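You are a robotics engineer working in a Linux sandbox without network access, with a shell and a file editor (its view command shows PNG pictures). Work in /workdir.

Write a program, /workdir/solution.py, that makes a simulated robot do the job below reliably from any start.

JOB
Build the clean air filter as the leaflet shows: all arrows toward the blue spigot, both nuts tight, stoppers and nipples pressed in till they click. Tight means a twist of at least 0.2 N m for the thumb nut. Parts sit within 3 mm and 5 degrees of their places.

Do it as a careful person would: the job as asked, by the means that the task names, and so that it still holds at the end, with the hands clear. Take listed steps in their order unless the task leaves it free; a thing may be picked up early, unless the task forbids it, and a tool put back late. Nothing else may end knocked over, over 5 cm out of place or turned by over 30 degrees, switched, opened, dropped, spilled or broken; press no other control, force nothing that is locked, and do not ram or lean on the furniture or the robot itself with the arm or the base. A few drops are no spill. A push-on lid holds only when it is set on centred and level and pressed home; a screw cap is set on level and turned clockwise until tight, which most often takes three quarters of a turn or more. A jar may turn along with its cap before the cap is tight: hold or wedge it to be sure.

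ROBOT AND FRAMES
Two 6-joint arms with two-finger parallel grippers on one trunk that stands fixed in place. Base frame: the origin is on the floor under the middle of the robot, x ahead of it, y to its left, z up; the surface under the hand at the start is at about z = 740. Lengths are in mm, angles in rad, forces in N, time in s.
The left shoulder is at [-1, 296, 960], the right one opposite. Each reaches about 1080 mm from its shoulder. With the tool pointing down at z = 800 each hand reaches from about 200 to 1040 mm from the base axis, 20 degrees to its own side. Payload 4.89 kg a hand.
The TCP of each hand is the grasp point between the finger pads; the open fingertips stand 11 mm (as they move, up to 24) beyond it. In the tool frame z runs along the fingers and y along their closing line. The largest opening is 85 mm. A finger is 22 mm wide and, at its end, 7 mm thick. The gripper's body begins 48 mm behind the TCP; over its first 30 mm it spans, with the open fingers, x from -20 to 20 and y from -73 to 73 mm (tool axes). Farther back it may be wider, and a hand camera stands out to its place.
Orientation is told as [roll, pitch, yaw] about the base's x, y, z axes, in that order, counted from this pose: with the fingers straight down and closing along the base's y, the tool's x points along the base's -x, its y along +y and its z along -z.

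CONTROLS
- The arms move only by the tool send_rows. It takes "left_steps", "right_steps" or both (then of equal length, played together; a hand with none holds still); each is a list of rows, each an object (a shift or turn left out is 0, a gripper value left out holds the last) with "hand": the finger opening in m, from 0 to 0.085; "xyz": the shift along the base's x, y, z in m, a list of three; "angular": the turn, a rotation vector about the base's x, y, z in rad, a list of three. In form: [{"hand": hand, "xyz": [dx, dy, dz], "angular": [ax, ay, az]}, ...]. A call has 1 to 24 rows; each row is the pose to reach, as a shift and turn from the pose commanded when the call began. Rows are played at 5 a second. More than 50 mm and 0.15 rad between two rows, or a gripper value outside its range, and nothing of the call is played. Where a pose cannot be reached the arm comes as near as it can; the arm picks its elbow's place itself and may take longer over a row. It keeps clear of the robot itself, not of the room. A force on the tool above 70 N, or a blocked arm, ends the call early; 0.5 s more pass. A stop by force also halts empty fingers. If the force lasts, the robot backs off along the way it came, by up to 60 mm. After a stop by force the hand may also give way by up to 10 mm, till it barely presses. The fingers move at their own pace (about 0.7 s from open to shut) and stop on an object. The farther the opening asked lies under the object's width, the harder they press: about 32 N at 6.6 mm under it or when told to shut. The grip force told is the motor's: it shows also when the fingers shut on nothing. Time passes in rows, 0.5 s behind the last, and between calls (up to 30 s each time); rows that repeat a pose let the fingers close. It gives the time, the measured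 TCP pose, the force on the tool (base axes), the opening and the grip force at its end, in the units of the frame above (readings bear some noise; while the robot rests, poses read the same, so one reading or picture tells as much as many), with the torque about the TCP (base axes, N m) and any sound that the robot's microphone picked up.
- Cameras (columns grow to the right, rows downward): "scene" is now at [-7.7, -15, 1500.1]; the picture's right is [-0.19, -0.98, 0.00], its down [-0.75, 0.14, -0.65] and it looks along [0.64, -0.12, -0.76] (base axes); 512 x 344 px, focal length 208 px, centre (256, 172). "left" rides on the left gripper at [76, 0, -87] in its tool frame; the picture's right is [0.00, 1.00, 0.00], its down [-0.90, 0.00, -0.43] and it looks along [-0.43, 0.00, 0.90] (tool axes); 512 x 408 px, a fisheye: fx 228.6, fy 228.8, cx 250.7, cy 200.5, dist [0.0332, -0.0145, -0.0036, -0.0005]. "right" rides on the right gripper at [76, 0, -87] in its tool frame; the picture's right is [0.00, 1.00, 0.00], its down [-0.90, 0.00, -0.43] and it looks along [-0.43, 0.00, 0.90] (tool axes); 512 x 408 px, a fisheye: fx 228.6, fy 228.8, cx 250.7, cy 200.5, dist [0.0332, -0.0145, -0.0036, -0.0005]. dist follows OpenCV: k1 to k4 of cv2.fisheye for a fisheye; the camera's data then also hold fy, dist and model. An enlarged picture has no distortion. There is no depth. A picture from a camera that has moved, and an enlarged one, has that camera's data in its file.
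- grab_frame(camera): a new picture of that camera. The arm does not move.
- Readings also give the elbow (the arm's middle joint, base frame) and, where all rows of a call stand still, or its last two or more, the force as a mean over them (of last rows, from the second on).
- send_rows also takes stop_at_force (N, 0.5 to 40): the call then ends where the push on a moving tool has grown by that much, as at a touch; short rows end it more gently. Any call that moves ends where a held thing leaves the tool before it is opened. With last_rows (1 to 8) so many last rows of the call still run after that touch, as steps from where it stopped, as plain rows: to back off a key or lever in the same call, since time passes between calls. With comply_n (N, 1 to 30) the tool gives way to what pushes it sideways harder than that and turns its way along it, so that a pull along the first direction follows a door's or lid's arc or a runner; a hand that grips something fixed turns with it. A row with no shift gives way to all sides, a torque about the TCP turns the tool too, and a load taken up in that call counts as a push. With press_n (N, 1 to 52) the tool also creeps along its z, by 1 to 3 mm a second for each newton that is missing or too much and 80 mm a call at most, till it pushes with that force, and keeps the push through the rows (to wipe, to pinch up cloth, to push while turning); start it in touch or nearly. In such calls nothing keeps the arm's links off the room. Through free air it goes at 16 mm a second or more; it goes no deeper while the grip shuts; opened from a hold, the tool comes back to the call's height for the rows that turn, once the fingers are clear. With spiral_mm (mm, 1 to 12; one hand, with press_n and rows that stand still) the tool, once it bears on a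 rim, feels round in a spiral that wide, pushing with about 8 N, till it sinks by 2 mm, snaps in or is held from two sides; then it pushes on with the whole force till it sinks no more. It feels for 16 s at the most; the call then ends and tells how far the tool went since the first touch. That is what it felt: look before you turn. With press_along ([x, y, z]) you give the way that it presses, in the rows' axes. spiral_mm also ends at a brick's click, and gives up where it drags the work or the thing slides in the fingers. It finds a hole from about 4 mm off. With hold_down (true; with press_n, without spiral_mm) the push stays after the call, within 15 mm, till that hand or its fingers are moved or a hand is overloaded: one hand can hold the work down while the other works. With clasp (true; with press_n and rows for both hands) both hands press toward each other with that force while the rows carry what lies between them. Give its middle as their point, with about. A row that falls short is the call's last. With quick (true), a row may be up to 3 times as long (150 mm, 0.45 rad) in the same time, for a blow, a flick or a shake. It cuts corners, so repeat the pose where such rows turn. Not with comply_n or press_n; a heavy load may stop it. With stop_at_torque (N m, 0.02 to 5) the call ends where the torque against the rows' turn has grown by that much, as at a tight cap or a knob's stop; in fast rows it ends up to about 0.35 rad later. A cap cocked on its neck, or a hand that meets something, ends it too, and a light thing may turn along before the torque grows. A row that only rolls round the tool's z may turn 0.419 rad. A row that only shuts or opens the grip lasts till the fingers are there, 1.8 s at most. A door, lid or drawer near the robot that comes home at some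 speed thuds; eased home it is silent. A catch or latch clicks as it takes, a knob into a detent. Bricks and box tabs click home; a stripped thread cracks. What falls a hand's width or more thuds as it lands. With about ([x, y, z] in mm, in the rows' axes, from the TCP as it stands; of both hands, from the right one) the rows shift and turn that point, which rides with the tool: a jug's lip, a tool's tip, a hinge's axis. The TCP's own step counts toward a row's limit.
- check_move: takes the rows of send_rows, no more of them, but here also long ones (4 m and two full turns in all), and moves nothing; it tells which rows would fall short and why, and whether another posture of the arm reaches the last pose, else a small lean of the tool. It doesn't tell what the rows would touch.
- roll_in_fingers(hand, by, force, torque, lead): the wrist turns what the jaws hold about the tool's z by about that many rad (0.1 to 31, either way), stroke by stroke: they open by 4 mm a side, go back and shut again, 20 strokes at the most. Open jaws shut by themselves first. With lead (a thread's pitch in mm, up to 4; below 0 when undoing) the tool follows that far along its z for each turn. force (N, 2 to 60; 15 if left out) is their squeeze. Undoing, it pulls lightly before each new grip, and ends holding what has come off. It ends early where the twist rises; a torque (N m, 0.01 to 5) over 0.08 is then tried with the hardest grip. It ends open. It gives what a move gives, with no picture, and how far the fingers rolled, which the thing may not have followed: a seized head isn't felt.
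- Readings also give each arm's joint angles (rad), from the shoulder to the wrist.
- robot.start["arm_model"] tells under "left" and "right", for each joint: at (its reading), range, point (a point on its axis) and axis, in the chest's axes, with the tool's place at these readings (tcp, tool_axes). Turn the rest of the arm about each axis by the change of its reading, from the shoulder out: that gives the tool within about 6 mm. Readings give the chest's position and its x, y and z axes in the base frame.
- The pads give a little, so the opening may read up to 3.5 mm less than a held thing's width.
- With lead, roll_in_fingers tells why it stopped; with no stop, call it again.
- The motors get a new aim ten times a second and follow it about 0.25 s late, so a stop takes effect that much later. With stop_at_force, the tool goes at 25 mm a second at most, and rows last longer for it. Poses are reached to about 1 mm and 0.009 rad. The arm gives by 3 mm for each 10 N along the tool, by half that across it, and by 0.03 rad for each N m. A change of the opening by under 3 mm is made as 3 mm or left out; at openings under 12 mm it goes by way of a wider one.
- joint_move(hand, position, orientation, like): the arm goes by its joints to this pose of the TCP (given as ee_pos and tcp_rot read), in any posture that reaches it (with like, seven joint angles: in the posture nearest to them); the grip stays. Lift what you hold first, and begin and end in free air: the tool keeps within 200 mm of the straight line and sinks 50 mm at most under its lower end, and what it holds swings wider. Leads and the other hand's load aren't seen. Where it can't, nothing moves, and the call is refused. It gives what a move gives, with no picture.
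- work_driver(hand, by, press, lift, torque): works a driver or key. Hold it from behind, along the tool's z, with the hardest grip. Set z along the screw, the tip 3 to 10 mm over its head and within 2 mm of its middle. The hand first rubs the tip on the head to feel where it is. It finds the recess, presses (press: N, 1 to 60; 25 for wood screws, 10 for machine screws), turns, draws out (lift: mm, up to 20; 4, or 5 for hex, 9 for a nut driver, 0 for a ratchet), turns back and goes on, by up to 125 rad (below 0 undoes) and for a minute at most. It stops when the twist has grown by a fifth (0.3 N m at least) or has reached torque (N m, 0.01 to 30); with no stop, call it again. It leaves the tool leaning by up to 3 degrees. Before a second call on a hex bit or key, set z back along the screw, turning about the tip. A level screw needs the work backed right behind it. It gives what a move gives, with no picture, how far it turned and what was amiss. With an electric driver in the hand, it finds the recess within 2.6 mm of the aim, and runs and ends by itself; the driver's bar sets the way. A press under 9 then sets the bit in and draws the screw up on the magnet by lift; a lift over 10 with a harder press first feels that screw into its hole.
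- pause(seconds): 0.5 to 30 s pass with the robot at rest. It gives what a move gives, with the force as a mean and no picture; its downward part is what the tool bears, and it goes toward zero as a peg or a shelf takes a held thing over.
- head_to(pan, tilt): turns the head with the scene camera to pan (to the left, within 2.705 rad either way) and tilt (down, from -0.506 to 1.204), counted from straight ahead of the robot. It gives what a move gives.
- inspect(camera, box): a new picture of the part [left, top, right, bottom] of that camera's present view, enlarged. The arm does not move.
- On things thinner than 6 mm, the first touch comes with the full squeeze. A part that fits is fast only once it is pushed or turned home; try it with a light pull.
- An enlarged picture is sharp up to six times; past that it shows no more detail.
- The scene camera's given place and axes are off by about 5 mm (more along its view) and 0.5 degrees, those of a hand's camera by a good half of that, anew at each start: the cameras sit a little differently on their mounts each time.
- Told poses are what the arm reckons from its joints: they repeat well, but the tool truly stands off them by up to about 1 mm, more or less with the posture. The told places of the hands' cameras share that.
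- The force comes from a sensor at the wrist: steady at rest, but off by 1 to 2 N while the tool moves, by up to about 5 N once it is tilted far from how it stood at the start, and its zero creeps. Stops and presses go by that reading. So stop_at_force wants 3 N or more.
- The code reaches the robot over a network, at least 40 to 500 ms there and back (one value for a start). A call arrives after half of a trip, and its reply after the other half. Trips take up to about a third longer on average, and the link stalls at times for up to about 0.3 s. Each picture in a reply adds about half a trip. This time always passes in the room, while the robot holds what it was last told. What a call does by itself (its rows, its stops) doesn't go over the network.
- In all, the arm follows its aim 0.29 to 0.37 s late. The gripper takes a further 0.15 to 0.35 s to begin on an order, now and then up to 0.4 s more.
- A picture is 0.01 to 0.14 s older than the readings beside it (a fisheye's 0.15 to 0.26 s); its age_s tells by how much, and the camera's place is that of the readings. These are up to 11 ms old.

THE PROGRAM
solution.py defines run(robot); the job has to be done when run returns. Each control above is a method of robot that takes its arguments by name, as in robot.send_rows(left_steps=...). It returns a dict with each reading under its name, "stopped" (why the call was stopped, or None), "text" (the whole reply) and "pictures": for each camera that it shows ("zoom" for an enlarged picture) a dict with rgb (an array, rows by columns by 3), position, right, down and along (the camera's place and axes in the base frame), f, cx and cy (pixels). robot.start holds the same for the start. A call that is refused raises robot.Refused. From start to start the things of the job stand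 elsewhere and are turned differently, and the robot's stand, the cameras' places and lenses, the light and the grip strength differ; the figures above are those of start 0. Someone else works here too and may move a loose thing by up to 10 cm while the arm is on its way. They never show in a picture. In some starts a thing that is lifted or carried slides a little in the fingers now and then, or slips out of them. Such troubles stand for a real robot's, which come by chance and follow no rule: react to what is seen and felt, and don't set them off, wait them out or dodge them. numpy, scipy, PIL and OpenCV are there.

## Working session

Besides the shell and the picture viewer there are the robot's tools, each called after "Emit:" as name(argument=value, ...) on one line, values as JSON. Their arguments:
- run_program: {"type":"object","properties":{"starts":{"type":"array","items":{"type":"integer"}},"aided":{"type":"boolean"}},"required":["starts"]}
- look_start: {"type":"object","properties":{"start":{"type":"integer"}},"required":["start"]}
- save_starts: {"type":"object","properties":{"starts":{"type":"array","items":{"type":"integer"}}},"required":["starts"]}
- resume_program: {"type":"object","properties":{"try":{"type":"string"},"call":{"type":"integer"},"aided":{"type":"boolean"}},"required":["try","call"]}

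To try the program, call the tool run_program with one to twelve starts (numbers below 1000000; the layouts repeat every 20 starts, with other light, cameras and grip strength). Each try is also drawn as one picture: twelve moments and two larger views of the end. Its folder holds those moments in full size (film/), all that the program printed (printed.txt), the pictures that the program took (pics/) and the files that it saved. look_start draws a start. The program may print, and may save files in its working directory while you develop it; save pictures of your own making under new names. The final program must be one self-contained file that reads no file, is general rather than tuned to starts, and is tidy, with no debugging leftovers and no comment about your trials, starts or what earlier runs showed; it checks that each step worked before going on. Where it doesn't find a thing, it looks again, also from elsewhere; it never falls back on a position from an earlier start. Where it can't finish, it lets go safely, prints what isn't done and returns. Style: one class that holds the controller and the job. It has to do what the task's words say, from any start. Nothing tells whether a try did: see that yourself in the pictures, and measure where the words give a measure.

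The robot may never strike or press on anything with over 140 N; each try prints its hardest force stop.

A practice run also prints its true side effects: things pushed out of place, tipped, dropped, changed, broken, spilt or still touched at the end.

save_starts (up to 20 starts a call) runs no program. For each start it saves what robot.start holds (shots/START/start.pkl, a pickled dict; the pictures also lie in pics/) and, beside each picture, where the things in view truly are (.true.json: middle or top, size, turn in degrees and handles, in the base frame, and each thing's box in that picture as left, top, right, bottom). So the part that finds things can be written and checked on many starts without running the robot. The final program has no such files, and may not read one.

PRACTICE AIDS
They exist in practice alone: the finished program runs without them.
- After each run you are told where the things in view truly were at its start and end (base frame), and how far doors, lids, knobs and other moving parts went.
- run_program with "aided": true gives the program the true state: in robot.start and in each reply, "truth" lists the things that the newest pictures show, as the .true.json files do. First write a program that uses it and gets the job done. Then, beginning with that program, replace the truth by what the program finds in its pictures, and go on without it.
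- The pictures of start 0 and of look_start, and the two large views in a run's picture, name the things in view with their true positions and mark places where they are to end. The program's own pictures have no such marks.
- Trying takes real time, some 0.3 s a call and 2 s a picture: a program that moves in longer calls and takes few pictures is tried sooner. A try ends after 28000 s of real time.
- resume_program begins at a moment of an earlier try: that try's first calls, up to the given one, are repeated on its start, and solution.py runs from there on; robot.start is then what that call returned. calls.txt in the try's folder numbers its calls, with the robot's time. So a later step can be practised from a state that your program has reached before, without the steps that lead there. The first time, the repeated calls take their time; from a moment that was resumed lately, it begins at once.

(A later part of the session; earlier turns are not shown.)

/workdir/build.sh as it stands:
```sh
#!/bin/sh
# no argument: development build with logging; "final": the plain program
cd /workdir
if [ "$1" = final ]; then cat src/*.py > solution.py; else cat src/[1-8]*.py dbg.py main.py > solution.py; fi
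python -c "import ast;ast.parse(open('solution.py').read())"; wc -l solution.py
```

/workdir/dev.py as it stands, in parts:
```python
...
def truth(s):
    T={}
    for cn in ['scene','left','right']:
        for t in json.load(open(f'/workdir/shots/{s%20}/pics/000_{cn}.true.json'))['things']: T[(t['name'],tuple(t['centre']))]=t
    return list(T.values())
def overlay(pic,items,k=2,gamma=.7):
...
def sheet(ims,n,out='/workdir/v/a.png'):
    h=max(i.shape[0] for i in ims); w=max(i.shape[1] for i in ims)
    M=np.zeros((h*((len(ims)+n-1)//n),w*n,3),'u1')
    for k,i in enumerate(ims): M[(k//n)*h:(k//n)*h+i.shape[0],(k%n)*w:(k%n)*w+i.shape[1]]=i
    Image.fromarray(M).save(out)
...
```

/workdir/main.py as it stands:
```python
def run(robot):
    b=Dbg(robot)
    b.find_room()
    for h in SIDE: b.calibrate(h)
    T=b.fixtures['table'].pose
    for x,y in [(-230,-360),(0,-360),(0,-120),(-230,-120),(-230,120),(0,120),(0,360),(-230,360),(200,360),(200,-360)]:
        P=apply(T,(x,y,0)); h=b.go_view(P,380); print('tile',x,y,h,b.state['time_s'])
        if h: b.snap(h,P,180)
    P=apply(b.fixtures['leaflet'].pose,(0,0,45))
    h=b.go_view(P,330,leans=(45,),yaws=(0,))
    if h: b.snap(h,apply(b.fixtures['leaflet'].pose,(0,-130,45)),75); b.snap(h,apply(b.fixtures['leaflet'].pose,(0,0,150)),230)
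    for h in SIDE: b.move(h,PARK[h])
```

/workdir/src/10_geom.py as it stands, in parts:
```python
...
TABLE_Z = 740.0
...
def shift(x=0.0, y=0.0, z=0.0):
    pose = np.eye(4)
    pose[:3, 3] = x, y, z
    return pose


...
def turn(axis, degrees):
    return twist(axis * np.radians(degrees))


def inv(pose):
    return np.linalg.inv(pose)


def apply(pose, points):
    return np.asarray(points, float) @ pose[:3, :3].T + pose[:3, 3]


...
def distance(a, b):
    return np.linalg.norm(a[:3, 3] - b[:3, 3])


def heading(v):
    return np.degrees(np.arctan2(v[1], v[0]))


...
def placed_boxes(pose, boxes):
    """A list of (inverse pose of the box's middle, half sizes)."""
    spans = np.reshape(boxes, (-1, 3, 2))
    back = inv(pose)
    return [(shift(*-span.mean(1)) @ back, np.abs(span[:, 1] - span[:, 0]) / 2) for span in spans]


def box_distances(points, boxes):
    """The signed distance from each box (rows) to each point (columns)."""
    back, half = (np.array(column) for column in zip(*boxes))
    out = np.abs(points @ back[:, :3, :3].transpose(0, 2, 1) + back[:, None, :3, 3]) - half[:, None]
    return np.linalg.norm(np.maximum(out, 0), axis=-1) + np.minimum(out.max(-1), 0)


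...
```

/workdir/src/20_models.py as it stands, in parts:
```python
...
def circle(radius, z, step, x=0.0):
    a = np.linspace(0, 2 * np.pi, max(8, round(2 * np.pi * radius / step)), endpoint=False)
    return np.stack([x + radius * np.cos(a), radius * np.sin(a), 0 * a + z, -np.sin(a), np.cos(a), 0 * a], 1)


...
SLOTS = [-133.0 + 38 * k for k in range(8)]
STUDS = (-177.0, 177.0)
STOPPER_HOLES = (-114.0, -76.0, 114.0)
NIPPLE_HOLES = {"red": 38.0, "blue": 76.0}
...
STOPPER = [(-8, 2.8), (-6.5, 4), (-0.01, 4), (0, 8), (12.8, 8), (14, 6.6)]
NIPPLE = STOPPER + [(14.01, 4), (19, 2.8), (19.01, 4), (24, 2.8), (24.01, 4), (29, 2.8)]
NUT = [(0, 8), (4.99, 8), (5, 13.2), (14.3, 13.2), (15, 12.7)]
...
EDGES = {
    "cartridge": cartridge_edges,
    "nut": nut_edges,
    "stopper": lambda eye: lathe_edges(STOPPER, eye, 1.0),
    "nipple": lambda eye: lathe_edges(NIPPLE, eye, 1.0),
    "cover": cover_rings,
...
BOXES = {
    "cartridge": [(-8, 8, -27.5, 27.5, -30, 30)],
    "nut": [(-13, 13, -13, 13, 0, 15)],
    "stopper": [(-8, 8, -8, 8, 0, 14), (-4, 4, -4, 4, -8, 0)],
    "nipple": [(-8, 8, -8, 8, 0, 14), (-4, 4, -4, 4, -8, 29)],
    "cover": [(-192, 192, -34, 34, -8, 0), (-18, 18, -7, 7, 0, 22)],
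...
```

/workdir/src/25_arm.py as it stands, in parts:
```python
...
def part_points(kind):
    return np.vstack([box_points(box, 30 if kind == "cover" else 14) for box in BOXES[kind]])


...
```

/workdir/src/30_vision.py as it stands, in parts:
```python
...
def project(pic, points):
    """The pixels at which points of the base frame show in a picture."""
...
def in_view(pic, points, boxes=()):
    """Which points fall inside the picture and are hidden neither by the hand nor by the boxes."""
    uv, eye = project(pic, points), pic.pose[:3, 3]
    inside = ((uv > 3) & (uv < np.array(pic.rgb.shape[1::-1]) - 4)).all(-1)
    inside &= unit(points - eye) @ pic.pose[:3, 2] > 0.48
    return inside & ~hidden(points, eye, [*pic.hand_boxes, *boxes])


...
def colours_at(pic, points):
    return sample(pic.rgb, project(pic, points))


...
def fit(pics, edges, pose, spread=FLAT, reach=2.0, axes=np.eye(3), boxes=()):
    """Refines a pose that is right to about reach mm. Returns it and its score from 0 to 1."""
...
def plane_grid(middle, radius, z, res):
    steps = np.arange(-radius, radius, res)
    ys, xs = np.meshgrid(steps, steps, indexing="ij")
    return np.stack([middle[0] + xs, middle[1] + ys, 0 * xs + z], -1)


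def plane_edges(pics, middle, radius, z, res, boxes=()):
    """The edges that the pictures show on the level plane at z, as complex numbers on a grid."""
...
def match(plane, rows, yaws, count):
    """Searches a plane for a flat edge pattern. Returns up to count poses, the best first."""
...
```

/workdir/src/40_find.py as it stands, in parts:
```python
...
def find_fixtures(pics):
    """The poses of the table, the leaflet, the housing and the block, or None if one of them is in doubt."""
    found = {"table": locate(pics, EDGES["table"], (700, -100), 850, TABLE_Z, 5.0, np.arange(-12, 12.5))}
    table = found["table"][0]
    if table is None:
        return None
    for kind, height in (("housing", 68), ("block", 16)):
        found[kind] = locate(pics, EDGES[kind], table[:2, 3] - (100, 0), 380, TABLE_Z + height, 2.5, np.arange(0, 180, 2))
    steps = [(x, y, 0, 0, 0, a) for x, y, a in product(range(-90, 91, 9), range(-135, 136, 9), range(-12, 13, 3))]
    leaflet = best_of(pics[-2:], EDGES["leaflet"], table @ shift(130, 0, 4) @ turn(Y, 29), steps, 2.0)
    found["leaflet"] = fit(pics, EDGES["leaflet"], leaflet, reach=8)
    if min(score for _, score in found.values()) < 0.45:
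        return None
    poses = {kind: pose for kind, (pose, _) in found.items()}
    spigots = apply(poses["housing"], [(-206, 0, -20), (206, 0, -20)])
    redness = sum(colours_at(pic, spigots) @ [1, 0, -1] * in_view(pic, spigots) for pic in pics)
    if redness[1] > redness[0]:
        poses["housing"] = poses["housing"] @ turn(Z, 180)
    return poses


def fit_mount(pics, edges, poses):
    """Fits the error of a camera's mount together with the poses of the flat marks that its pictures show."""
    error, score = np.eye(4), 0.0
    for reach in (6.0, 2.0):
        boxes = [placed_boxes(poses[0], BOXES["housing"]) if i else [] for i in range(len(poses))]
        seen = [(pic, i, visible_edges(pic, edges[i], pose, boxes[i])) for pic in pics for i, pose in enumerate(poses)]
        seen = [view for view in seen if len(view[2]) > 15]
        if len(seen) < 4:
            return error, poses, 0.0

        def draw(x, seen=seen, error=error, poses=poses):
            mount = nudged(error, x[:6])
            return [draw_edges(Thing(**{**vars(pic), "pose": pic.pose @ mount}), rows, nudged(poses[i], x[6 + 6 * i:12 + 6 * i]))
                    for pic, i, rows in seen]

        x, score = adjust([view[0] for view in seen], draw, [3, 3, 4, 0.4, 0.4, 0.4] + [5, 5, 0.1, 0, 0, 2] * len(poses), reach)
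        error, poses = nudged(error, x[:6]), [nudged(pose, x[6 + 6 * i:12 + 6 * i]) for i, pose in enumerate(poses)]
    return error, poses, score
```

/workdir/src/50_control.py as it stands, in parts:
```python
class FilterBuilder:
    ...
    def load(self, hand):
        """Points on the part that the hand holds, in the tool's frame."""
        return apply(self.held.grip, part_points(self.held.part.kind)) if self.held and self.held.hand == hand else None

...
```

Emit:
run_program(starts=[0,3,13])

```text
start 0: the program ran to its end; ended at 98 s after 50 calls; force stops 0; side effects: none; picture: runs/009_start0/film.png
truly, at the start (base frame, mm): filter housing middle [715.0, -126.0, 783.0], turned -90.0 degrees; mesh guard middle [809.0, -261.0, 770.0], turned -28.0 degrees; coarse cartridge middle [790.0, 159.0, 770.0], turned 138.0 degrees; medium cartridge middle [588.0, -523.0, 770.0], turned 95.0 degrees; fine cartridge middle [784.0, 252.0, 770.0], turned -85.0 degrees; carbon cartridge middle [615.0, -404.0, 770.0], turned -173.0 degrees; absolute cartridge middle [513.0, 101.0, 770.0], turned -88.0 degrees; safety cartridge middle [674.0, -450.0, 770.0], turned 40.0 degrees; flow straightener middle [629.0, 106.0, 770.0], turned -12.0 degrees; housing cover middle [514.0, -121.0, 755.0], turned -92.0 degrees; blanking stopper middle [487.0, -370.0, 748.0], turned -51.0 degrees; blanking stopper middle [874.0, -410.0, 748.0], turned -24.0 degrees; pressure nipple middle [547.0, -402.0, 748.0], turned 82.0 degrees; pressure nipple middle [610.0, 245.0, 748.0], turned 55.0 degrees; blanking stopper middle [504.0, -434.0, 748.0], turned -75.0 degrees; thumb nut middle [434.0, -132.0, 747.0], turned -75.0 degrees
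truly, at the end (base frame, mm): filter housing middle [715.0, -126.0, 783.0], turned -90.0 degrees; mesh guard middle [809.0, -261.0, 770.0], turned -28.0 degrees; coarse cartridge middle [790.0, 159.0, 770.0], turned 138.0 degrees; medium cartridge middle [588.0, -523.0, 770.0], turned 95.0 degrees; fine cartridge middle [784.0, 252.0, 770.0], turned -85.0 degrees; carbon cartridge middle [615.0, -404.0, 770.0], turned -173.0 degrees; absolute cartridge middle [513.0, 101.0, 770.0], turned -88.0 degrees; safety cartridge middle [674.0, -450.0, 770.0], turned 40.0 degrees; flow straightener middle [629.0, 106.0, 770.0], turned -12.0 degrees; housing cover middle [514.0, -121.0, 755.0], turned -92.0 degrees; blanking stopper middle [487.0, -370.0, 748.0], turned -51.0 degrees; blanking stopper middle [874.0, -410.0, 748.0], turned -24.0 degrees; pressure nipple middle [547.0, -402.0, 748.0], turned 82.0 degrees; blanking stopper middle [504.0, -434.0, 748.0], turned -75.0 degrees; thumb nut middle [434.0, -132.0, 747.0], turned -75.0 degrees; thumb nut middle [606.0, -341.0, 747.0], turned 96.0 degrees
table (749.9,-135.0,740.0) yaw 0.0 up [0. 0. 1.]
housing (711.5,-128.5,808.0) yaw -90.1 up [0. 0. 1.]
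block (591.6,-132.2,756.0) yaw 90.0 up [0. 0. 1.]
leaflet (871.0,-89.0,744.0) yaw -2.1 up [ 0.48 -0.02  0.88]
calibrated left [1.61 0.19 0.19] [-0.01  0.2   0.02] (714.0,-125.9,808.1) yaw -90.1 up [0. 0. 1.] (591.5,-129.7,756.0) yaw 89.9 up [0. 0. 1.] t 27.1
calibrated right [ 1.13 -1.5   2.42] [-0.03 -0.05  0.07] (715.0,-126.5,808.1) yaw -90.2 up [0. 0. 1.] (592.4,-130.6,756.0) yaw 89.8 up [0. 0. 1.] t 50.5
tile -230 -360 right 54.4
tile 0 -360 right 57.5
tile 0 -120 right 60.0
tile -230 -120 right 62.8
tile -230 120 right 66.0
tile 0 120 right 68.7
tile 0 360 left 76.5
tile -230 360 left 79.2
tile 200 360 left 82.5
tile 200 -360 right 91.4

start 3: the program ran to its end; ended at 106 s after 52 calls; force stops 0; side effects: none; picture: runs/009_start3/film.png
truly, at the start (base frame, mm): filter housing middle [654.0, -76.0, 783.0], turned -90.0 degrees; mesh guard middle [555.0, -484.0, 770.0], turned 52.0 degrees; coarse cartridge middle [571.0, 341.0, 770.0], turned -109.0 degrees; medium cartridge middle [507.0, -316.0, 770.0], turned -142.0 degrees; fine cartridge middle [753.0, -64.0, 770.0], turned -165.0 degrees; carbon cartridge middle [394.0, -308.0, 770.0], turned -70.0 degrees; absolute cartridge middle [571.0, 197.0, 770.0], turned 178.0 degrees; safety cartridge middle [678.0, -411.0, 770.0], turned 167.0 degrees; flow straightener middle [689.0, 252.0, 770.0], turned -2.0 degrees; housing cover middle [420.0, -71.0, 755.0], turned -94.0 degrees; blanking stopper middle [753.0, 167.0, 748.0], turned 11.0 degrees; blanking stopper middle [530.0, -217.0, 748.0], turned 139.0 degrees; pressure nipple middle [545.0, 109.0, 748.0], turned 172.0 degrees; pressure nipple middle [736.0, 107.0, 748.0], turned -172.0 degrees; blanking stopper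 middle [799.0, -356.0, 748.0], turned -60.0 degrees; thumb nut middle [750.0, 348.0, 747.0], turned -55.0 degrees
truly, at the end (base frame, mm): filter housing middle [654.0, -76.0, 783.0], turned -90.0 degrees; mesh guard middle [555.0, -484.0, 770.0], turned 52.0 degrees; coarse cartridge middle [571.0, 341.0, 770.0], turned -109.0 degrees; medium cartridge middle [507.0, -316.0, 770.0], turned -142.0 degrees; fine cartridge middle [753.0, -64.0, 770.0], turned -165.0 degrees; carbon cartridge middle [394.0, -308.0, 770.0], turned -70.0 degrees; absolute cartridge middle [571.0, 197.0, 770.0], turned 178.0 degrees; safety cartridge middle [678.0, -411.0, 770.0], turned 167.0 degrees; flow straightener middle [689.0, 252.0, 770.0], turned -2.0 degrees; housing cover middle [420.0, -71.0, 755.0], turned -94.0 degrees; blanking stopper middle [753.0, 167.0, 748.0], turned 11.0 degrees; blanking stopper middle [530.0, -217.0, 748.0], turned 139.0 degrees; pressure nipple middle [545.0, 109.0, 748.0], turned 172.0 degrees; pressure nipple middle [736.0, 107.0, 748.0], turned -172.0 degrees; blanking stopper middle [799.0, -356.0, 748.0], turned -60.0 degrees; thumb nut middle [750.0, 348.0, 747.0], turned -55.0 degrees
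table (699.5,-80.1,740.0) yaw 0.4 up [0. 0. 1.]
housing (653.2,-74.4,808.0) yaw -90.3 up [0. 0. 1.]
block (541.9,-79.4,756.0) yaw 90.3 up [0. 0. 1.]
leaflet (811.4,-31.4,744.0) yaw -7.1 up [ 0.48 -0.06  0.88]
calibrated left [-1.48 -0.69  5.25] [-0.13 -0.27 -0.2 ] (654.6,-76.1,808.1) yaw -90.3 up [0. 0. 1.] (542.8,-80.7,756.0) yaw 90.2 up [0. 0. 1.] t 27.6
calibrated right [-0.17 -0.35 -0.79] [-0.07 -0.07  0.11] (654.5,-75.3,808.1) yaw -90.5 up [0. 0. 1.] (542.8,-80.1,756.0) yaw 90.0 up [0. 0. 1.] t 51.4
tile -230 -360 right 59.5
tile 0 -360 right 62.3
tile 0 -120 right 65.1
tile -230 -120 right 67.9
tile -230 120 right 70.9
tile 0 120 right 73.7
tile 0 360 left 84.3
tile -230 360 left 87.1
tile 200 360 left 90.5
tile 200 -360 right 100.2

start 13: the program ran to its end; ended at 119 s after 54 calls; force stops 0; side effects: none; picture: runs/009_start13/film.png
truly, at the start (base frame, mm): filter housing middle [608.0, -176.0, 783.0], turned -88.0 degrees; mesh guard middle [623.0, -583.0, 770.0], turned -72.0 degrees; coarse cartridge middle [688.0, 84.0, 770.0], turned 51.0 degrees; medium cartridge middle [669.0, -471.0, 770.0], turned 31.0 degrees; fine cartridge middle [512.0, 129.0, 770.0], turned 82.0 degrees; carbon cartridge middle [361.0, -448.0, 770.0], turned 1.0 degrees; absolute cartridge middle [500.0, 15.0, 770.0], turned -49.0 degrees; safety cartridge middle [510.0, -545.0, 770.0], turned -128.0 degrees; flow straightener middle [580.0, 117.0, 770.0], turned -16.0 degrees; housing cover middle [394.0, -202.0, 755.0], turned -88.0 degrees; blanking stopper middle [458.0, -433.0, 748.0], turned -175.0 degrees; blanking stopper middle [434.0, 55.0, 748.0], turned 0.0 degrees; pressure nipple middle [367.0, 61.0, 748.0], turned -85.0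 degrees; pressure nipple middle [538.0, 233.0, 748.0], turned 10.0 degrees; blanking stopper middle [488.0, -320.0, 748.0], turned 12.0 degrees; thumb nut middle [697.0, -69.0, 747.0], turned 53.0 degrees
truly, at the end (base frame, mm): filter housing middle [608.0, -176.0, 783.0], turned -88.0 degrees; mesh guard middle [623.0, -583.0, 770.0], turned -72.0 degrees; coarse cartridge middle [688.0, 84.0, 770.0], turned 51.0 degrees; medium cartridge middle [669.0, -471.0, 770.0], turned 31.0 degrees; fine cartridge middle [512.0, 129.0, 770.0], turned 82.0 degrees; carbon cartridge middle [361.0, -448.0, 770.0], turned 1.0 degrees; absolute cartridge middle [500.0, 15.0, 770.0], turned -49.0 degrees; safety cartridge middle [510.0, -545.0, 770.0], turned -128.0 degrees; flow straightener middle [580.0, 117.0, 770.0], turned -16.0 degrees; housing cover middle [394.0, -202.0, 755.0], turned -88.0 degrees; blanking stopper middle [458.0, -433.0, 748.0], turned -175.0 degrees; blanking stopper middle [434.0, 55.0, 748.0], turned 0.0 degrees; pressure nipple middle [367.0, 61.0, 748.0], turned -85.0 degrees; pressure nipple middle [538.0, 233.0, 748.0], turned 10.0 degrees; blanking stopper middle [488.0, -320.0, 748.0], turned 12.0 degrees; thumb nut middle [697.0, -69.0, 747.0], turned 53.0 degrees
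table (651.1,-174.7,740.0) yaw 0.0 up [0. 0. 1.]
housing (609.0,-174.5,808.0) yaw -87.5 up [0. 0. 1.]
block (493.1,-178.7,756.0) yaw 90.1 up [0. 0. 1.]
leaflet (753.5,-256.1,744.0) yaw 5.8 up [0.48 0.05 0.88]
calibrated left [-1.56 -1.51  1.02] [-0.2  -0.09  0.09] (608.7,-176.4,808.1) yaw -87.5 up [0. 0. 1.] (492.5,-180.6,756.0) yaw 90.0 up [0. 0. 1.] t 34.5
calibrated right [-2.42  0.24  2.89] [0.14 0.1  0.04] (609.1,-175.4,808.1) yaw -87.5 up [0. 0. 1.] (493.0,-180.0,756.0) yaw 90.0 up [0. 0. 1.] t 61.3
tile -230 -360 right 65.2
tile 0 -360 right 73.8
tile 0 -120 right 76.5
tile -230 -120 right 79.3
tile -230 120 right 82.2
tile 0 120 right 85.0
tile 0 360 right 87.7
tile -230 360 right 90.5
tile 200 360 left 103.1
tile 200 -360 right 112.9
```

```bash
cd /workdir
cat >> dev.py <<'EOF'
def RP(run,n):
    d=pickle.load(open(f'/workdir/runs/{run}/p{n:03d}.pkl','rb')); d['rgb']=d['rgb'].astype('f4'); return Thing(**d)
def RPS(run): return [RP(run,int(f[-7:-4])) for f in sorted(glob.glob(f'/workdir/runs/{run}/p???.pkl'))]
EOF
python - <<'EOF'
from dev import *
P=RPS('009_start3'); print(len(P),[(i+1,p.rgb.shape[:2],p.focal[0],p.centre) for i,p in enumerate(P) if p.dist is None])
sheet([overlay(p,[(k,v) for k,v in p.fixtures.items()],1,1) for p in P[-12:]],4)
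EOF
```

```text
22 [(13, (512, 512), np.float64(421.8), array([252.8, 472.1])), (14, (512, 512), np.float64(423.3), array([259. , 469.9])), (15, (512, 512), np.float64(421.8), array([255.9, 470.6])), (16, (512, 512), np.float64(423.3), array([259. , 469.9])), (17, (512, 512), np.float64(423.3), array([255.9, 469.4])), (18, (512, 512), np.float64(419.2), array([257.5, 469.8])), (19, (512, 512), np.float64(409.9), array([254.5, 471.7])), (20, (512, 512), np.float64(411.3), array([248.4, 471.2])), (21, (512, 512), np.float64(413.0), array([251.5, 469.4])), (22, (512, 512), np.float64(419.2), array([257.5, 469.8]))]
```

View /workdir/v/a.png

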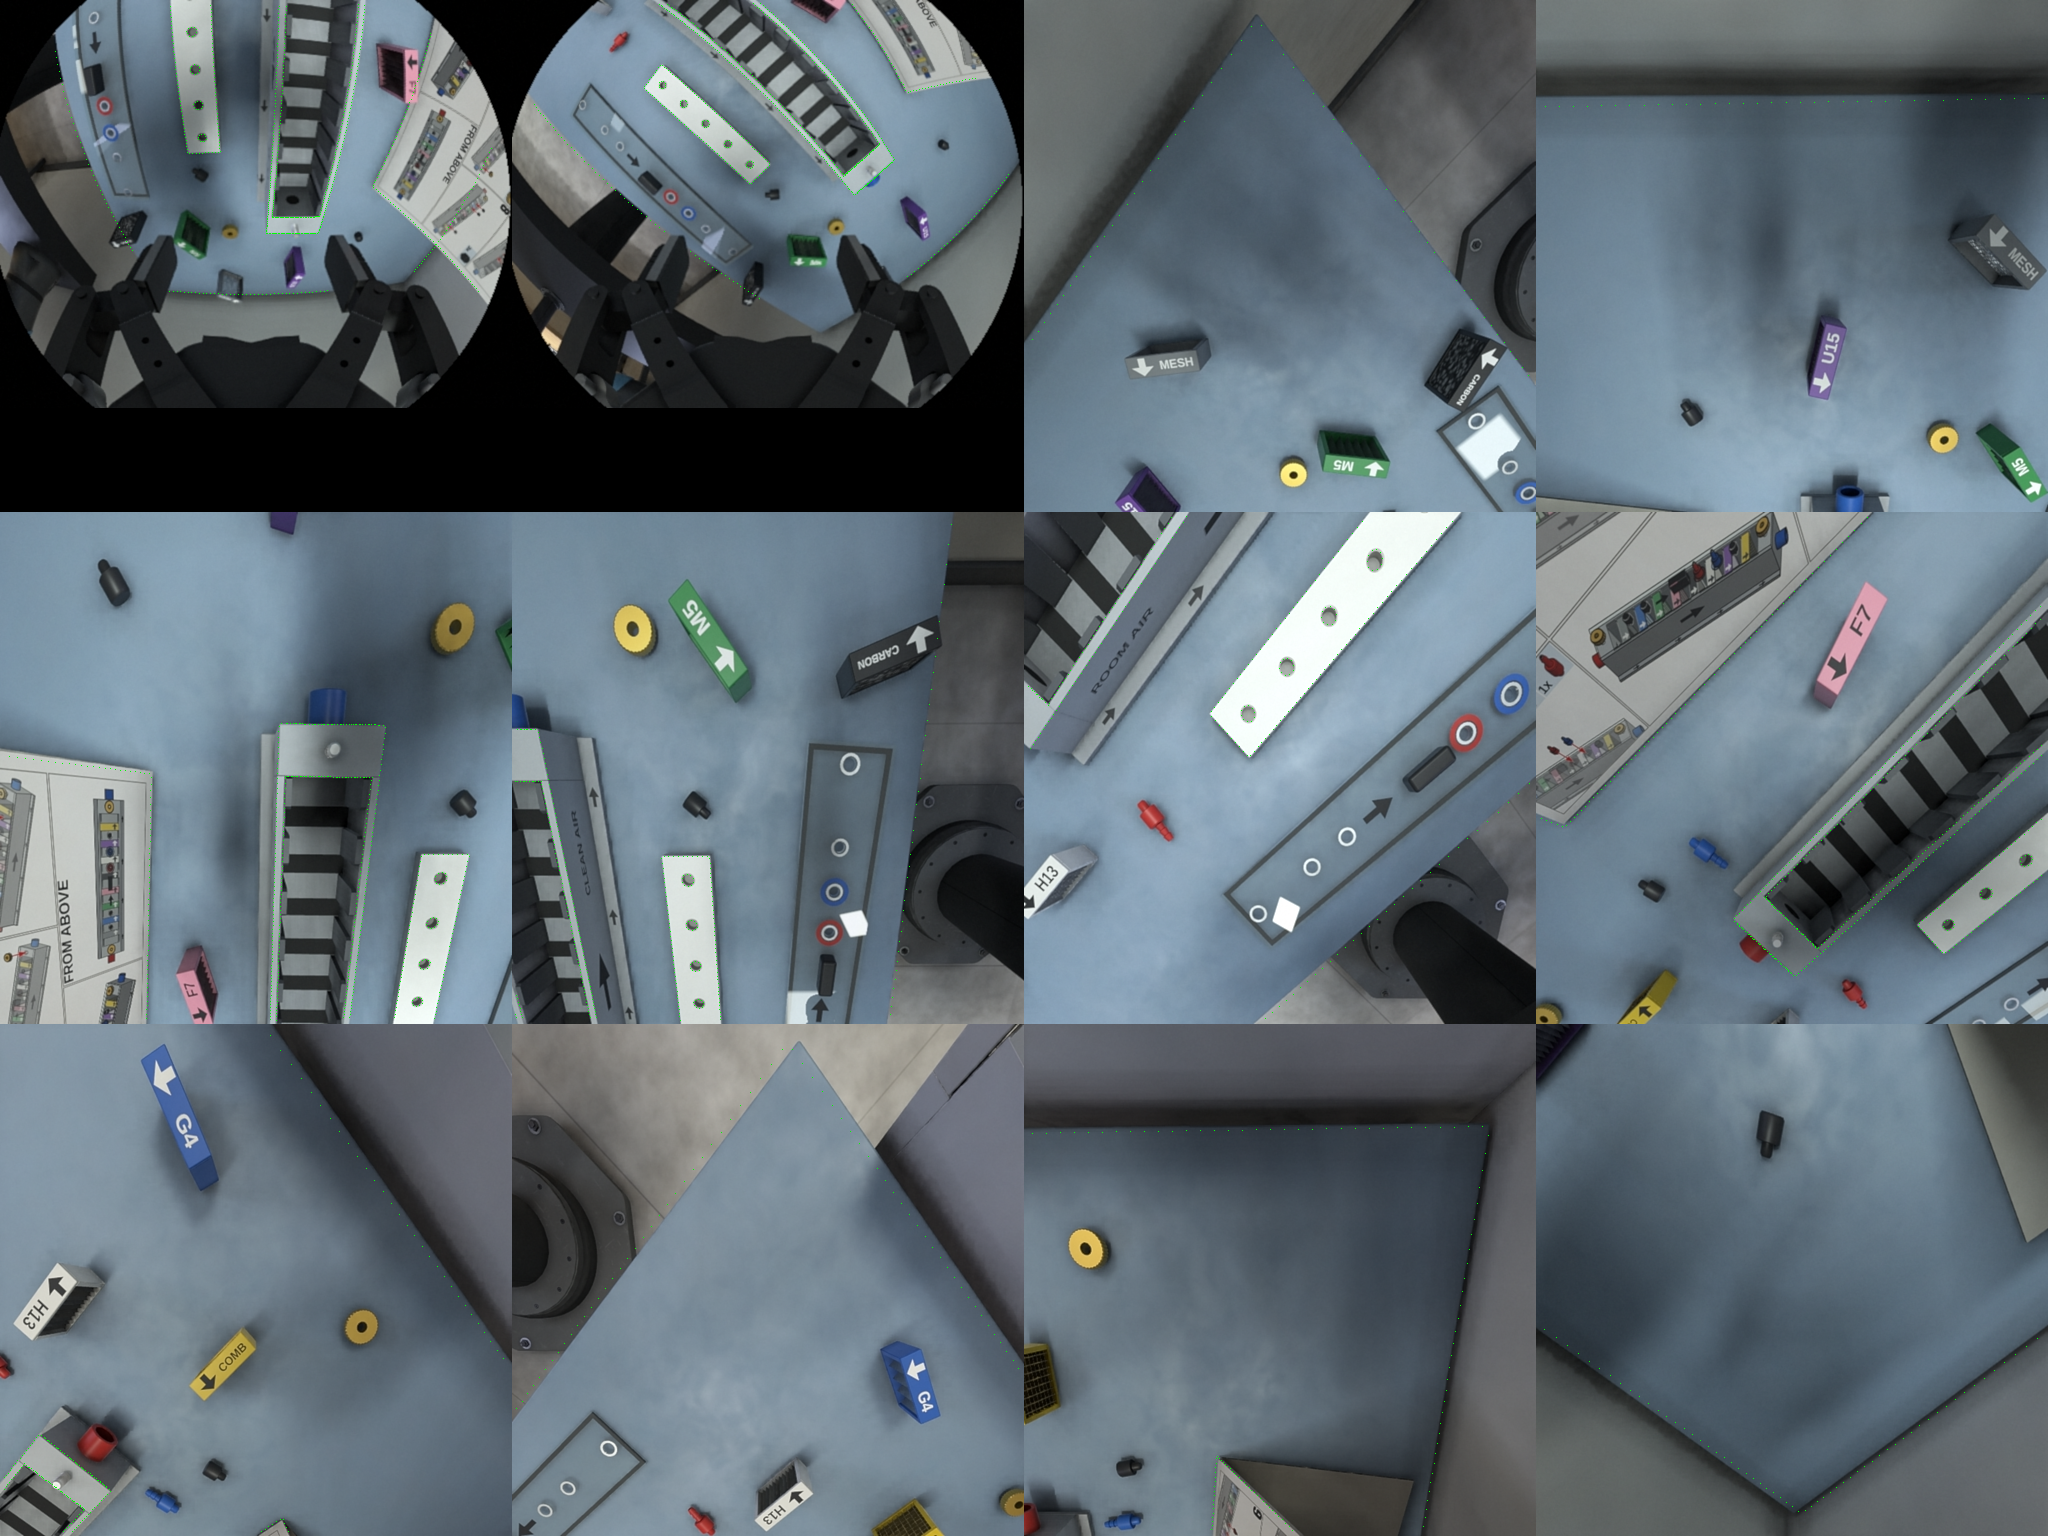

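```bash
cd /workdir && cat > t4.py <<'EOF'
from dev import *
import sys
RESTS=[("cartridge",shift(z=30),60,6),("nut",np.eye(4),15,360),("stopper",shift(z=8)@turn(Y,90),8,10),("nipple",shift(z=8)@turn(Y,90),8,8)]
SKIN={"cartridge":[(x,y,30) for x in (-6.3,6.3) for y in (-24,-21,-9,-5,0,5,10,15,20,25)],
      "nut":circle(9,15,3)[:,:3],"stopper":[(x,y,z) for x in(-4,0,4) for y in (-4,0,4) for z in (3,7,11)]+[(0,0,-3)]}
SKIN['nipple']=SKIN['stopper']
def detect(pic,middle,radius,fix):
    boxes=[b for k in ('housing','leaflet') for b in placed_boxes(fix[k],BOXES[k])]
    ground=plane_grid(middle,radius,TABLE_Z,10).reshape(-1,3)
    ground=ground[in_view(pic,ground,boxes+placed_boxes(fix['block'],BOXES['block']))&(np.abs(apply(inv(fix['table']),ground)[:,:2])<(345,495)).all(1)]
    gc=np.log(colours_at(pic,ground)+2)
    out=[]
    for kind,rest,height,step in RESTS:
        rows=EDGES[kind](apply(inv(rest),2000*Z)); flat=np.hstack([apply(rest,rows[:,:3]),rows[:,3:]@rest[:3,:3].T])
        flat=flat[flat[:,2]>height-4]
        plane=plane_edges([pic],middle,radius,TABLE_Z+height,1.0,boxes)
        for g in match(plane,flat,range(0,360,step),8):
            T=shift(z=-height)@g@rest
            T,sc=fit([pic],EDGES[kind],T,reach=1.5,boxes=boxes)
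            if sc<0.4: continue
            near=np.linalg.norm(ground[:,:2]-T[:2,3],axis=1)<70
            if near.sum()<10: continue
            c=np.log(colours_at(pic,apply(T,SKIN[kind]))+2); m=np.median(c,0)
            a=np.log(colours_at(pic,apply(T,[(0,-15.2,30),(2,-15.2,30),(-3,-15.2,30)])).mean(0)+2)
            t=np.median(gc[near],0)
            out.append((kind,T,sc,m-t,np.abs(c-m).mean(),a-m))
    return out
if __name__=='__main__':
  for run in sys.argv[1:]:
    s=int(run.split('start')[1]); tr=truth(s); ims=[]
    for p in RPS(run):
        if p.radius!=180: continue
        t0=time.time(); D=detect(p,p.point,220,p.fixtures); 
        items=[]
        for kind,T,sc,c,u,a in D:
            ctr=apply(T,(0,0,{'stopper':3,'nipple':10.5,'nut':7.5}.get(kind,0)))
            b=min(tr,key=lambda t:np.linalg.norm(ctr-t['centre'])); e=ctr-b['centre']
            ok=np.linalg.norm(e)<3
            if not ok and sc<.55: continue
            print(f'{kind:9s}',b['name'][:8] if ok else '--------',f'{sc:.2f}',c,f'{u:.2f}',a if kind=='cartridge' else '',e[:2] if ok else ctr[:2], f"{(heading(T[:3,0 if kind=='cartridge' else 2])-b['yaw']+180)%360-180:.0f}" if ok else '')
            items.append((kind,T,f'{kind[:3]}{sc:.2f}'))
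        ims.append(overlay(p,items,1))
    print(time.time()-t0)
  sheet(ims,4)
EOF
python t4.py 009_start3 | sort
```

```text
2.0024640560150146
cartridge absolute 0.57 [0.53 0.4  0.28] 0.00 [-1.31 -1.31 -1.29] [-0.07  0.02] 0
cartridge absolute 0.67 [0.52 0.4  0.27] 0.01 [-1.25 -1.23 -1.18] [ 1.14 -1.15] 1
cartridge absolute 0.77 [0.54 0.4  0.27] 0.48 [-1.7  -1.68 -1.63] [ 0.85 -0.92] -2
cartridge carbon c 0.80 [-0.53 -0.63 -0.72] 0.10 [1.18 1.16 1.13] [ 0.9  -0.23] 0
cartridge carbon c 0.85 [-0.49 -0.59 -0.66] 0.05 [1.21 1.17 1.13] [ 0.71 -0.9 ] -0
cartridge coarse c 0.81 [-0.6  -0.28  0.12] 0.02 [1.27 0.81 0.26] [-0.32 -0.08] 0
cartridge coarse c 0.93 [-0.42 -0.18  0.11] 0.02 [1.08 0.73 0.24] [-0.1  -1.14] -0
cartridge fine car 0.82 [0.61 0.14 0.13] 0.24 [-1.29 -1.   -1.06] [ 0.48 -0.69] -2
cartridge fine car 0.85 [0.57 0.13 0.13] 0.01 [-1.13 -0.78 -0.86] [ 1.2  -0.32] 0
cartridge flow str 0.80 [ 0.49  0.24 -0.63] 0.05 [-1.2  -1.07 -0.3 ] [-0.23 -0.71] 1
cartridge flow str 0.88 [ 0.31  0.05 -1.06] 1.89 [-1.05 -0.95 -0.05] [ 0.63 -0.65] 1
cartridge medium c 0.78 [-0.3   0.07 -0.42] 0.04 [0.95 0.44 0.82] [1.27 0.08] -0
cartridge medium c 0.88 [-0.28  0.05 -0.37] 0.02 [0.91 0.45 0.77] [ 1.01 -0.43] -0
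cartridge medium c 0.89 [-0.48  0.03 -0.5 ] 0.01 [1.18 0.51 0.97] [ 1.97 -0.27] 0
cartridge mesh gua 0.74 [-0.03 -0.12 -0.2 ] 0.05 [0.6  0.58 0.54] [1.07 0.6 ] -0
cartridge mesh gua 0.76 [ 0.1   0.01 -0.08] 0.02 [0.59 0.56 0.52] [0.63 0.21] -0
cartridge safety c 0.76 [ 0.06 -0.22  0.08] 0.03 [0.58 0.79 0.35] [1.03 0.12] 1
nipple    -------- 0.57 [-0.53 -0.62 -0.66] 0.30  [570.85 214.43] 
nipple    -------- 0.59 [ 0.27 -0.9  -1.04] 0.20  [555.03 107.36] 
nipple    -------- 0.59 [-1.02 -1.09 -1.1 ] 0.22  [ 794.94 -349.17] 
nipple    -------- 0.63 [-1.07 -0.71 -0.2 ] 0.24  [736.49 111.3 ] 
nipple    pressure 0.69 [-0.88 -0.51 -0.03] 0.13  [ 0.81 -0.69] -0
nipple    pressure 0.72 [ 0.25 -0.9  -1.06] 0.17  [ 0.62 -0.67] 0
nipple    pressure 0.80 [ 0.35 -0.81 -0.96] 0.18  [ 1.86 -0.57] 0
nut       -------- 0.59 [-1.43 -1.19 -0.86] 0.54  [ 654.12 -277.51] 
nut       -------- 0.60 [ 0.38 -0.5  -0.63] 0.06  [ 419.41 -106.03] 
nut       -------- 0.60 [-0.58 -0.24  0.11] 0.06  [ 416.75 -143.18] 
nut       -------- 0.73 [ 0.24 -0.59 -0.7 ] 0.09  [ 418.1  -112.53] 
nut       -------- 0.73 [ 0.68  0.43 -0.26] 0.02  [ 564.57 -331.5 ] 
nut       -------- 0.76 [ 0.65  0.37 -0.41] 0.03  [ 564.88 -330.48] 
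nut       -------- 0.76 [-0.54 -0.38 -0.03] 0.05  [ 416.74 -149.21] 
nut       -------- 0.78 [ 0.57  0.24 -0.58] 0.05  [ 565.38 -330.12] 
nut       -------- 0.78 [ 0.6   0.31 -0.46] 0.02  [ 566.02 -331.22] 
nut       blanking 0.41 [-0.7  -0.81 -0.88] 0.50  [ 2.  -0.3] 60
nut       thumb nu 0.73 [ 0.76  0.46 -0.34] 0.01  [ 0.73 -1.05] 55
nut       thumb nu 0.80 [ 0.58  0.26 -0.6 ] 0.01  [ 0.07 -0.27] 55
stopper   -------- 0.55 [-0.48 -0.54 -0.64] 0.08  [416.9  -82.21] 
stopper   -------- 0.56 [ 0.33 -0.74 -0.86] 0.12  [539.75 109.39] 
stopper   -------- 0.59 [-0.87 -0.44 -0.01] 0.22  [730.44 105.03] 
stopper   -------- 0.60 [-0.67 -0.77 -0.88] 0.06  [418.6 -65.8] 
stopper   -------- 0.62 [ 0.06 -0.18 -1.36] 0.02  [687.57 233.39] 
stopper   -------- 0.63 [-1.08 -1.17 -1.22] 0.23  [753.29 170.81] 
stopper   -------- 0.66 [-0.88 -0.5  -0.03] 0.13  [744.25 107.34] 
stopper   -------- 0.66 [-0.91 -1.15 -2.12] 0.46  [686.5  227.47] 
stopper   -------- 0.67 [ 0.25 -0.91 -1.06] 0.17  [552.99 107.34] 
stopper   -------- 0.75 [ 0.35 -0.81 -0.96] 0.18  [554.27 107.42] 
stopper   blanking 0.61 [-0.89 -0.99 -1.03] 0.22  [-0.05 -1.13] -179
stopper   blanking 0.68 [-0.91 -0.99 -1.01] 0.24  [ 0.47 -0.49] -180
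stopper   blanking 0.75 [-1.03 -1.14 -1.2 ] 0.23  [ 1.37 -0.32] -180
stopper   blanking 0.80 [-1.02 -1.1  -1.16] 0.21  [ 0.03 -0.29] -179
stopper   blanking 0.82 [-0.84 -0.95 -1.03] 0.24  [ 1.25 -0.55] 180
stopper   blanking 0.86 [-0.8  -0.89 -0.96] 0.24  [0.77 0.15] -180
stopper   blanking 0.91 [-1.02 -1.09 -1.1 ] 0.22  [-0.24  0.28] -180
stopper   pressure 0.63 [ 0.26 -0.9  -1.06] 0.18  [ 0.6  -0.66] -180
```

```bash
cd /workdir && cat >> src/20_models.py <<'EOF'
PROFILES = {"nut": NUT, "stopper": STOPPER, "nipple": NIPPLE}
MIDDLES = {"cartridge": (0, 0, 0), "cover": (0, 0, 0), "nut": (0, 0, 10), "stopper": (0, 0, 7), "nipple": (0, 0, 7)}
RED_AND_BLUE = {"housing": [(-206, 0, -20), (206, 0, -20)], "cover": [(38, 10, 0), (76, 10, 0)]}

# The leaflet's steps: name, kind, seat in the housing's frame, and how the part looks. A look is the log of
# red and of blue over green, relative to the table's, and the log contrast of the arrow or of the whole part.
STEPS = [
    ("mesh guard", "cartridge", (SLOTS[0], 0, -30), (0.09, -0.08, 0.57)),
    ("coarse cartridge", "cartridge", (SLOTS[1], 0, -30), (-0.3, 0.36, 0.8)),
    ("medium cartridge", "cartridge", (SLOTS[2], 0, -30), (-0.4, -0.47, 0.47)),
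    ("fine cartridge", "cartridge", (SLOTS[3], 0, -30), (0.45, 0.0, -0.9)),
    ("carbon cartridge", "cartridge", (SLOTS[4], 0, -30), (0.1, -0.08, 1.2)),
    ("absolute cartridge", "cartridge", (SLOTS[5], 0, -30), (0.12, -0.12, -1.3)),
    ("safety cartridge", "cartridge", (SLOTS[6], 0, -30), (0.28, 0.3, 0.8)),
    ("flow straightener", "cartridge", (SLOTS[7], 0, -30), (0.25, -0.95, -1.0)),
    ("cover", "cover", (0, 0, 9), (0, 0, 0)),
    *(("thumb nut", "nut", (u, 0, 9), (0.3, -0.8, 0.35)) for u in STUDS),
    *(("stopper", "stopper", (u, 0, 9), (0.1, -0.07, -1.0)) for u in STOPPER_HOLES),
    ("red nipple", "nipple", (NIPPLE_HOLES["red"], 0, 9), (1.15, -0.15, -0.85)),
    ("blue nipple", "nipple", (NIPPLE_HOLES["blue"], 0, 9), (-0.37, 0.48, -0.55)),
]
STEPS = [Thing(name=name, kind=kind, seat=shift(*seat), look=np.array(look)) for name, kind, seat, look in STEPS]


EOF
python - <<'EOF'
s=open('/workdir/src/40_find.py').read()
a=s.index('    poses = {kind: pose for kind'); b=s.index('def fit_mount')
s=s[:a]+'''    poses = {kind: pose for kind, (pose, _) in found.items()}
    return {**poses, "housing": red_to_blue(pics, "housing", poses["housing"])}


def red_to_blue(pics, kind, pose):
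    """The pose of the housing or the cover, turned round if need be so that its red and blue marks fit."""
    def agreement(guess):
        marks = apply(guess, RED_AND_BLUE[kind])
        return sum(colours_at(pic, marks) @ [1, 0, -1] @ ([1, -1] * in_view(pic, marks)) for pic in pics)

    return max((pose, pose @ turn(Z, 180)), key=agreement)


'''+s[b:]
s+='''def table_colour(pic, table, boxes):
    """The log colour of the bare table in a picture."""
    ground = apply(table, [(x, y, 0) for x, y in product(range(-335, 340, 12), range(-485, 490, 12))])
    ground = ground[in_view(pic, ground, boxes)]
    return np.median(np.log(colours_at(pic, ground) + 2), 0) if len(ground) else np.full(3, np.nan)


def silhouette(pic, kind, pose):
    """The log colours of the pixels inside a turned part's outline, and of those just around it."""
    mask = np.zeros(pic.rgb.shape[:2], np.uint8)
    rings = [apply(pose, circle(r, z, 2)[:, :3]) for z, r in PROFILES[kind]]
    for pair in zip(rings, rings[1:]):
        cv2.fillConvexPoly(mask, cv2.convexHull(np.rint(project(pic, np.vstack(pair))).astype(np.int32)), 1)
    scale = pic.focal[0] / distance(pic.pose, pose)
    inside, outside = (cv2.distanceTransform(m, cv2.DIST_L2, 3) / scale for m in (mask, 1 - mask))
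    return np.log(pic.rgb[inside > 1.2] + 2), np.log(pic.rgb[(outside > 1.2) & (outside < 4)] + 2)


def look_of(pic, kind, pose, ground):
    """How a part looks, as in STEPS, and how well its colour fills its outline (0 to 1)."""
    if kind == "cartridge":
        face = [(x, y, 30) for x in (-6.3, 6.3) for y in (-24, -21, -9, -5, 0, 5, 10, 15, 20, 25)]
        arrow = [(x, -15.2, 30) for x in (-3, 0, 2)]
        colour, other = (np.median(np.log(colours_at(pic, apply(pose, points)) + 2), 0) for points in (face, arrow))
        contrast, fill = other[1] - colour[1], 1.0
    else:
        inside, around = silhouette(pic, kind, pose)
        if min(len(inside), len(around)) < 10:
            return np.zeros(3), 0.0
        colour, other = np.median(inside, 0), np.median(around, 0)
        alike = [(np.abs(c - colour).sum(1) < np.abs(c - ground - (other - ground).mean()).sum(1)).mean() for c in (inside, around)]
        contrast, fill = colour[1] - other[1], alike[0] - alike[1]
    tint = colour - ground
    return np.array([tint[0] - tint[1], tint[2] - tint[1], contrast]), fill


def unlikeness(look, step):
    return np.linalg.norm((look - step.look) * (1, 1, 0.5))


LYING = shift(z=8) @ turn(Y, 90)
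RESTS = [("cartridge", shift(z=30), 60, 6), ("nut", shift(), 15, 360), ("stopper", LYING, 8, 10), ("nipple", LYING, 8, 8)]


def middle_of(part):
    return apply(part.pose, MIDDLES[part.kind])


def find_parts(pic, middle, radius, ground, boxes):
    """The small parts that rest on the table around the middle."""
    parts = []
    for kind, rest, height, yaw_step in RESTS:
        rows = EDGES[kind](apply(inv(rest), 2000 * Z))
        rows = np.hstack([apply(rest, rows[:, :3]), rows[:, 3:] @ rest[:3, :3].T])
        plane = plane_edges([pic], middle, radius, TABLE_Z + height, 1.0, boxes)
        for guess in match(plane, rows[rows[:, 2] > height - 4], range(0, 360, yaw_step), 10):
            pose = shift(z=-height) @ guess @ rest
            for start in [pose, pose @ shift(z=14) @ turn(Y, 180)] if rest is LYING else [pose]:
                pose, score = fit([pic], EDGES[kind], start, reach=1.5, boxes=boxes)
                if score > 0.45 and in_view(pic, apply(pose, part_points(kind)), boxes).mean() > 0.75:
                    look, fill = look_of(pic, kind, pose, ground)
                    if fill > 0.6 and min(unlikeness(look, step) for step in STEPS if step.kind == kind) < 0.5:
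                        parts.append(Thing(kind=kind, pose=pose, look=look, score=score * fill))
    return distinct(parts)


def distinct(parts):
    """Of parts that would overlap, only the one that was seen best."""
    kept = []
    for part in sorted(parts, key=lambda p: -p.score - (p.kind in ("cartridge", "cover"))):
        if all(box_distances(middle_of(part)[None], placed_boxes(k.pose, BOXES[k.kind])).min() > 4 for k in kept):
            kept.append(part)
    return kept


'''
open('/workdir/src/40_find.py','w').write(s)
EOF
cat > t4.py <<'EOF'
from dev import *
import sys
for run in sys.argv[1:]:
    s=int(run.split('start')[1]); tr=truth(s); ims=[]; allp=[]
    for p in RPS(run):
        if p.radius!=180: continue
        fix=p.fixtures; boxes=[b for k in ('housing','leaflet') for b in placed_boxes(fix[k],BOXES[k])]
        t0=time.time(); D=find_parts(p,p.point,220,table_colour(p,fix['table'],boxes),boxes); dt=time.time()-t0
        allp+=D
        ims.append(overlay(p,[(d.kind,d.pose,f'{d.kind[:3]}{d.score:.2f}') for d in D],1))
    for d in distinct(allp):
        ctr=apply(d.pose,(0,0,{'stopper':3,'nipple':10.5,'nut':7.5}.get(d.kind,0)))
        b=min(tr,key=lambda t:np.linalg.norm(ctr-t['centre'])); e=ctr-b['centre']; ok=np.linalg.norm(e)<3
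        st=min((x for x in STEPS if x.kind==d.kind),key=lambda x:unlikeness(d.look,x))
        print(f'{st.name[:12]:12s}',b['name'][:8] if ok else '--------',f'{d.score:.2f}',d.look,f'{unlikeness(d.look,st):.2f}',e[:2] if ok else ctr[:2], f"{(heading(d.pose[:3,0 if d.kind=='cartridge' else 2])-b['yaw']+180)%360-180:.0f}" if ok else '')
    print(len(allp),dt)
sheet(ims,4)
EOF
python t4.py 009_start0 009_start3 009_start13
```

```text
safety cartr safety c 0.93 [0.42 0.45 0.92] 0.21 [-0.   -0.03] 0
carbon cartr carbon c 0.92 [ 0.1  -0.07  1.58] 0.19 [0.81 0.08] 0
flow straigh flow str 0.90 [ 0.27 -1.18 -1.22] 0.26 [ 1.02 -0.26] -1
coarse cartr coarse c 0.87 [-0.16  0.34  0.66] 0.15 [-1.44  0.19] 0
mesh guard   mesh gua 0.86 [ 0.11 -0.1   0.44] 0.07 [ 0.4  -0.47] -1
medium cartr medium c 0.85 [-0.6  -0.64  0.62] 0.27 [0.   0.85] -0
fine cartrid fine car 0.81 [ 0.49 -0.01 -0.79] 0.07 [-0.56  0.39] 0
absolute car absolute 0.79 [ 0.13 -0.11 -1.46] 0.08 [ 0.7  -1.14] -0
mesh guard   -------- 0.46 [-0.    0.    0.04] 0.29 [ 589.21 -202.54] 
stopper      blanking 0.86 [ 0.11 -0.01 -1.19] 0.11 [0.08 0.05] 179
stopper      blanking 0.79 [ 0.05 -0.02 -1.1 ] 0.08 [-0.29 -0.2 ] 176
red nipple   pressure 0.78 [ 1.33 -0.16 -1.  ] 0.19 [-0.34  1.05] 0
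stopper      blanking 0.75 [ 0.11 -0.05 -1.02] 0.03 [-0.08  0.4 ] 179
thumb nut    -------- 0.62 [ 0.33 -0.82  0.24] 0.07 [ 606.16 -340.59] 
thumb nut    thumb nu 0.58 [ 0.3  -0.8   0.34] 0.00 [0.13 0.11] 75
blue nipple  pressure 0.49 [-0.45  0.48 -0.4 ] 0.11 [-1.18 -0.25] -0
stopper      -------- 0.46 [ 0.12 -0.09 -0.51] 0.25 [ 514.06 -109.8 ] 
36 2.3861119747161865
coarse cartr coarse c 0.93 [-0.22  0.36  0.73] 0.08 [-0.1  -1.14] -0
medium cartr medium c 0.89 [-0.52 -0.58  0.51] 0.16 [ 1.97 -0.27] 0
flow straigh flow str 0.88 [ 0.26 -1.12 -0.96] 0.17 [ 0.63 -0.65] 1
carbon cartr carbon c 0.85 [ 0.11 -0.07  1.17] 0.02 [ 0.71 -0.9 ] -0
fine cartrid fine car 0.85 [ 0.46 -0.03 -0.78] 0.07 [ 1.2  -0.32] 0
absolute car absolute 0.77 [ 0.13 -0.12 -1.44] 0.07 [ 0.85 -0.92] -2
mesh guard   mesh gua 0.76 [ 0.1  -0.1   0.56] 0.02 [0.63 0.21] -0
safety cartr safety c 0.76 [0.34 0.32 0.79] 0.06 [1.03 0.12] 1
stopper      blanking 0.82 [ 0.02 -0.   -0.95] 0.11 [-0.24  0.28] -180
red nipple   pressure 0.79 [ 1.05 -0.12 -0.68] 0.14 [ 1.86 -0.57] 0
stopper      blanking 0.76 [ 0.05 -0.05 -0.91] 0.07 [0.77 0.15] -180
stopper      blanking 0.71 [ 0.07 -0.04 -0.88] 0.08 [ 1.25 -0.55] 180
thumb nut    thumb nu 0.66 [ 0.31 -0.84  0.51] 0.09 [ 0.07 -0.27] 55
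blue nipple  pressure 0.62 [-0.37  0.44 -0.26] 0.15 [ 0.81 -0.69] -0
thumb nut    -------- 0.60 [ 0.31 -0.8   0.43] 0.04 [ 565.38 -330.12] 
stopper      -------- 0.46 [ 0.08 -0.02 -0.66] 0.18 [418.08 -75.09] 
36 2.003728151321411
medium cartr medium c 0.92 [-0.55 -0.62  0.51] 0.21 [0.38 0.1 ] -1
fine cartrid fine car 0.84 [ 0.56  0.01 -1.06] 0.14 [1.72 0.82] 0
coarse cartr coarse c 0.84 [-0.29  0.42  0.85] 0.07 [1.52 0.02] -1
safety cartr safety c 0.84 [0.46 0.49 1.16] 0.32 [ 1.56 -0.26] 1
carbon cartr carbon c 0.83 [ 0.12 -0.09  1.35] 0.08 [0.57 0.52] -1
absolute car absolute 0.82 [ 0.12 -0.13 -1.32] 0.01 [ 0.8  -0.04] 1
flow straigh flow str 0.82 [ 0.28 -1.11 -1.27] 0.21 [1.71 0.67] -1
mesh guard   mesh gua 0.70 [ 0.11 -0.09  0.64] 0.04 [0.85 0.35] 0
stopper      blanking 0.84 [ 0.07 -0.05 -1.02] 0.04 [1.21 0.12] 179
red nipple   pressure 0.81 [ 1.13 -0.1  -0.76] 0.07 [ 0.89 -0.03] 0
stopper      blanking 0.79 [ 0.09 -0.02 -1.08] 0.06 [ 1.07 -0.56] 180
thumb nut    thumb nu 0.73 [ 0.28 -0.75  0.77] 0.22 [1.09 0.09] -53
blue nipple  pressure 0.72 [-0.46  0.48 -0.36] 0.13 [ 0.77 -0.14] 0
thumb nut    -------- 0.69 [ 0.29 -0.8   0.56] 0.11 [ 410.75 -570.19] 
stopper      blanking 0.64 [ 0.09 -0.02 -1.07] 0.06 [0.48 0.27] 180
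stopper      -------- 0.43 [ 0.13 -0.08 -0.54] 0.23 [ 394.12 -189.56] 
30 1.5910937786102295
```

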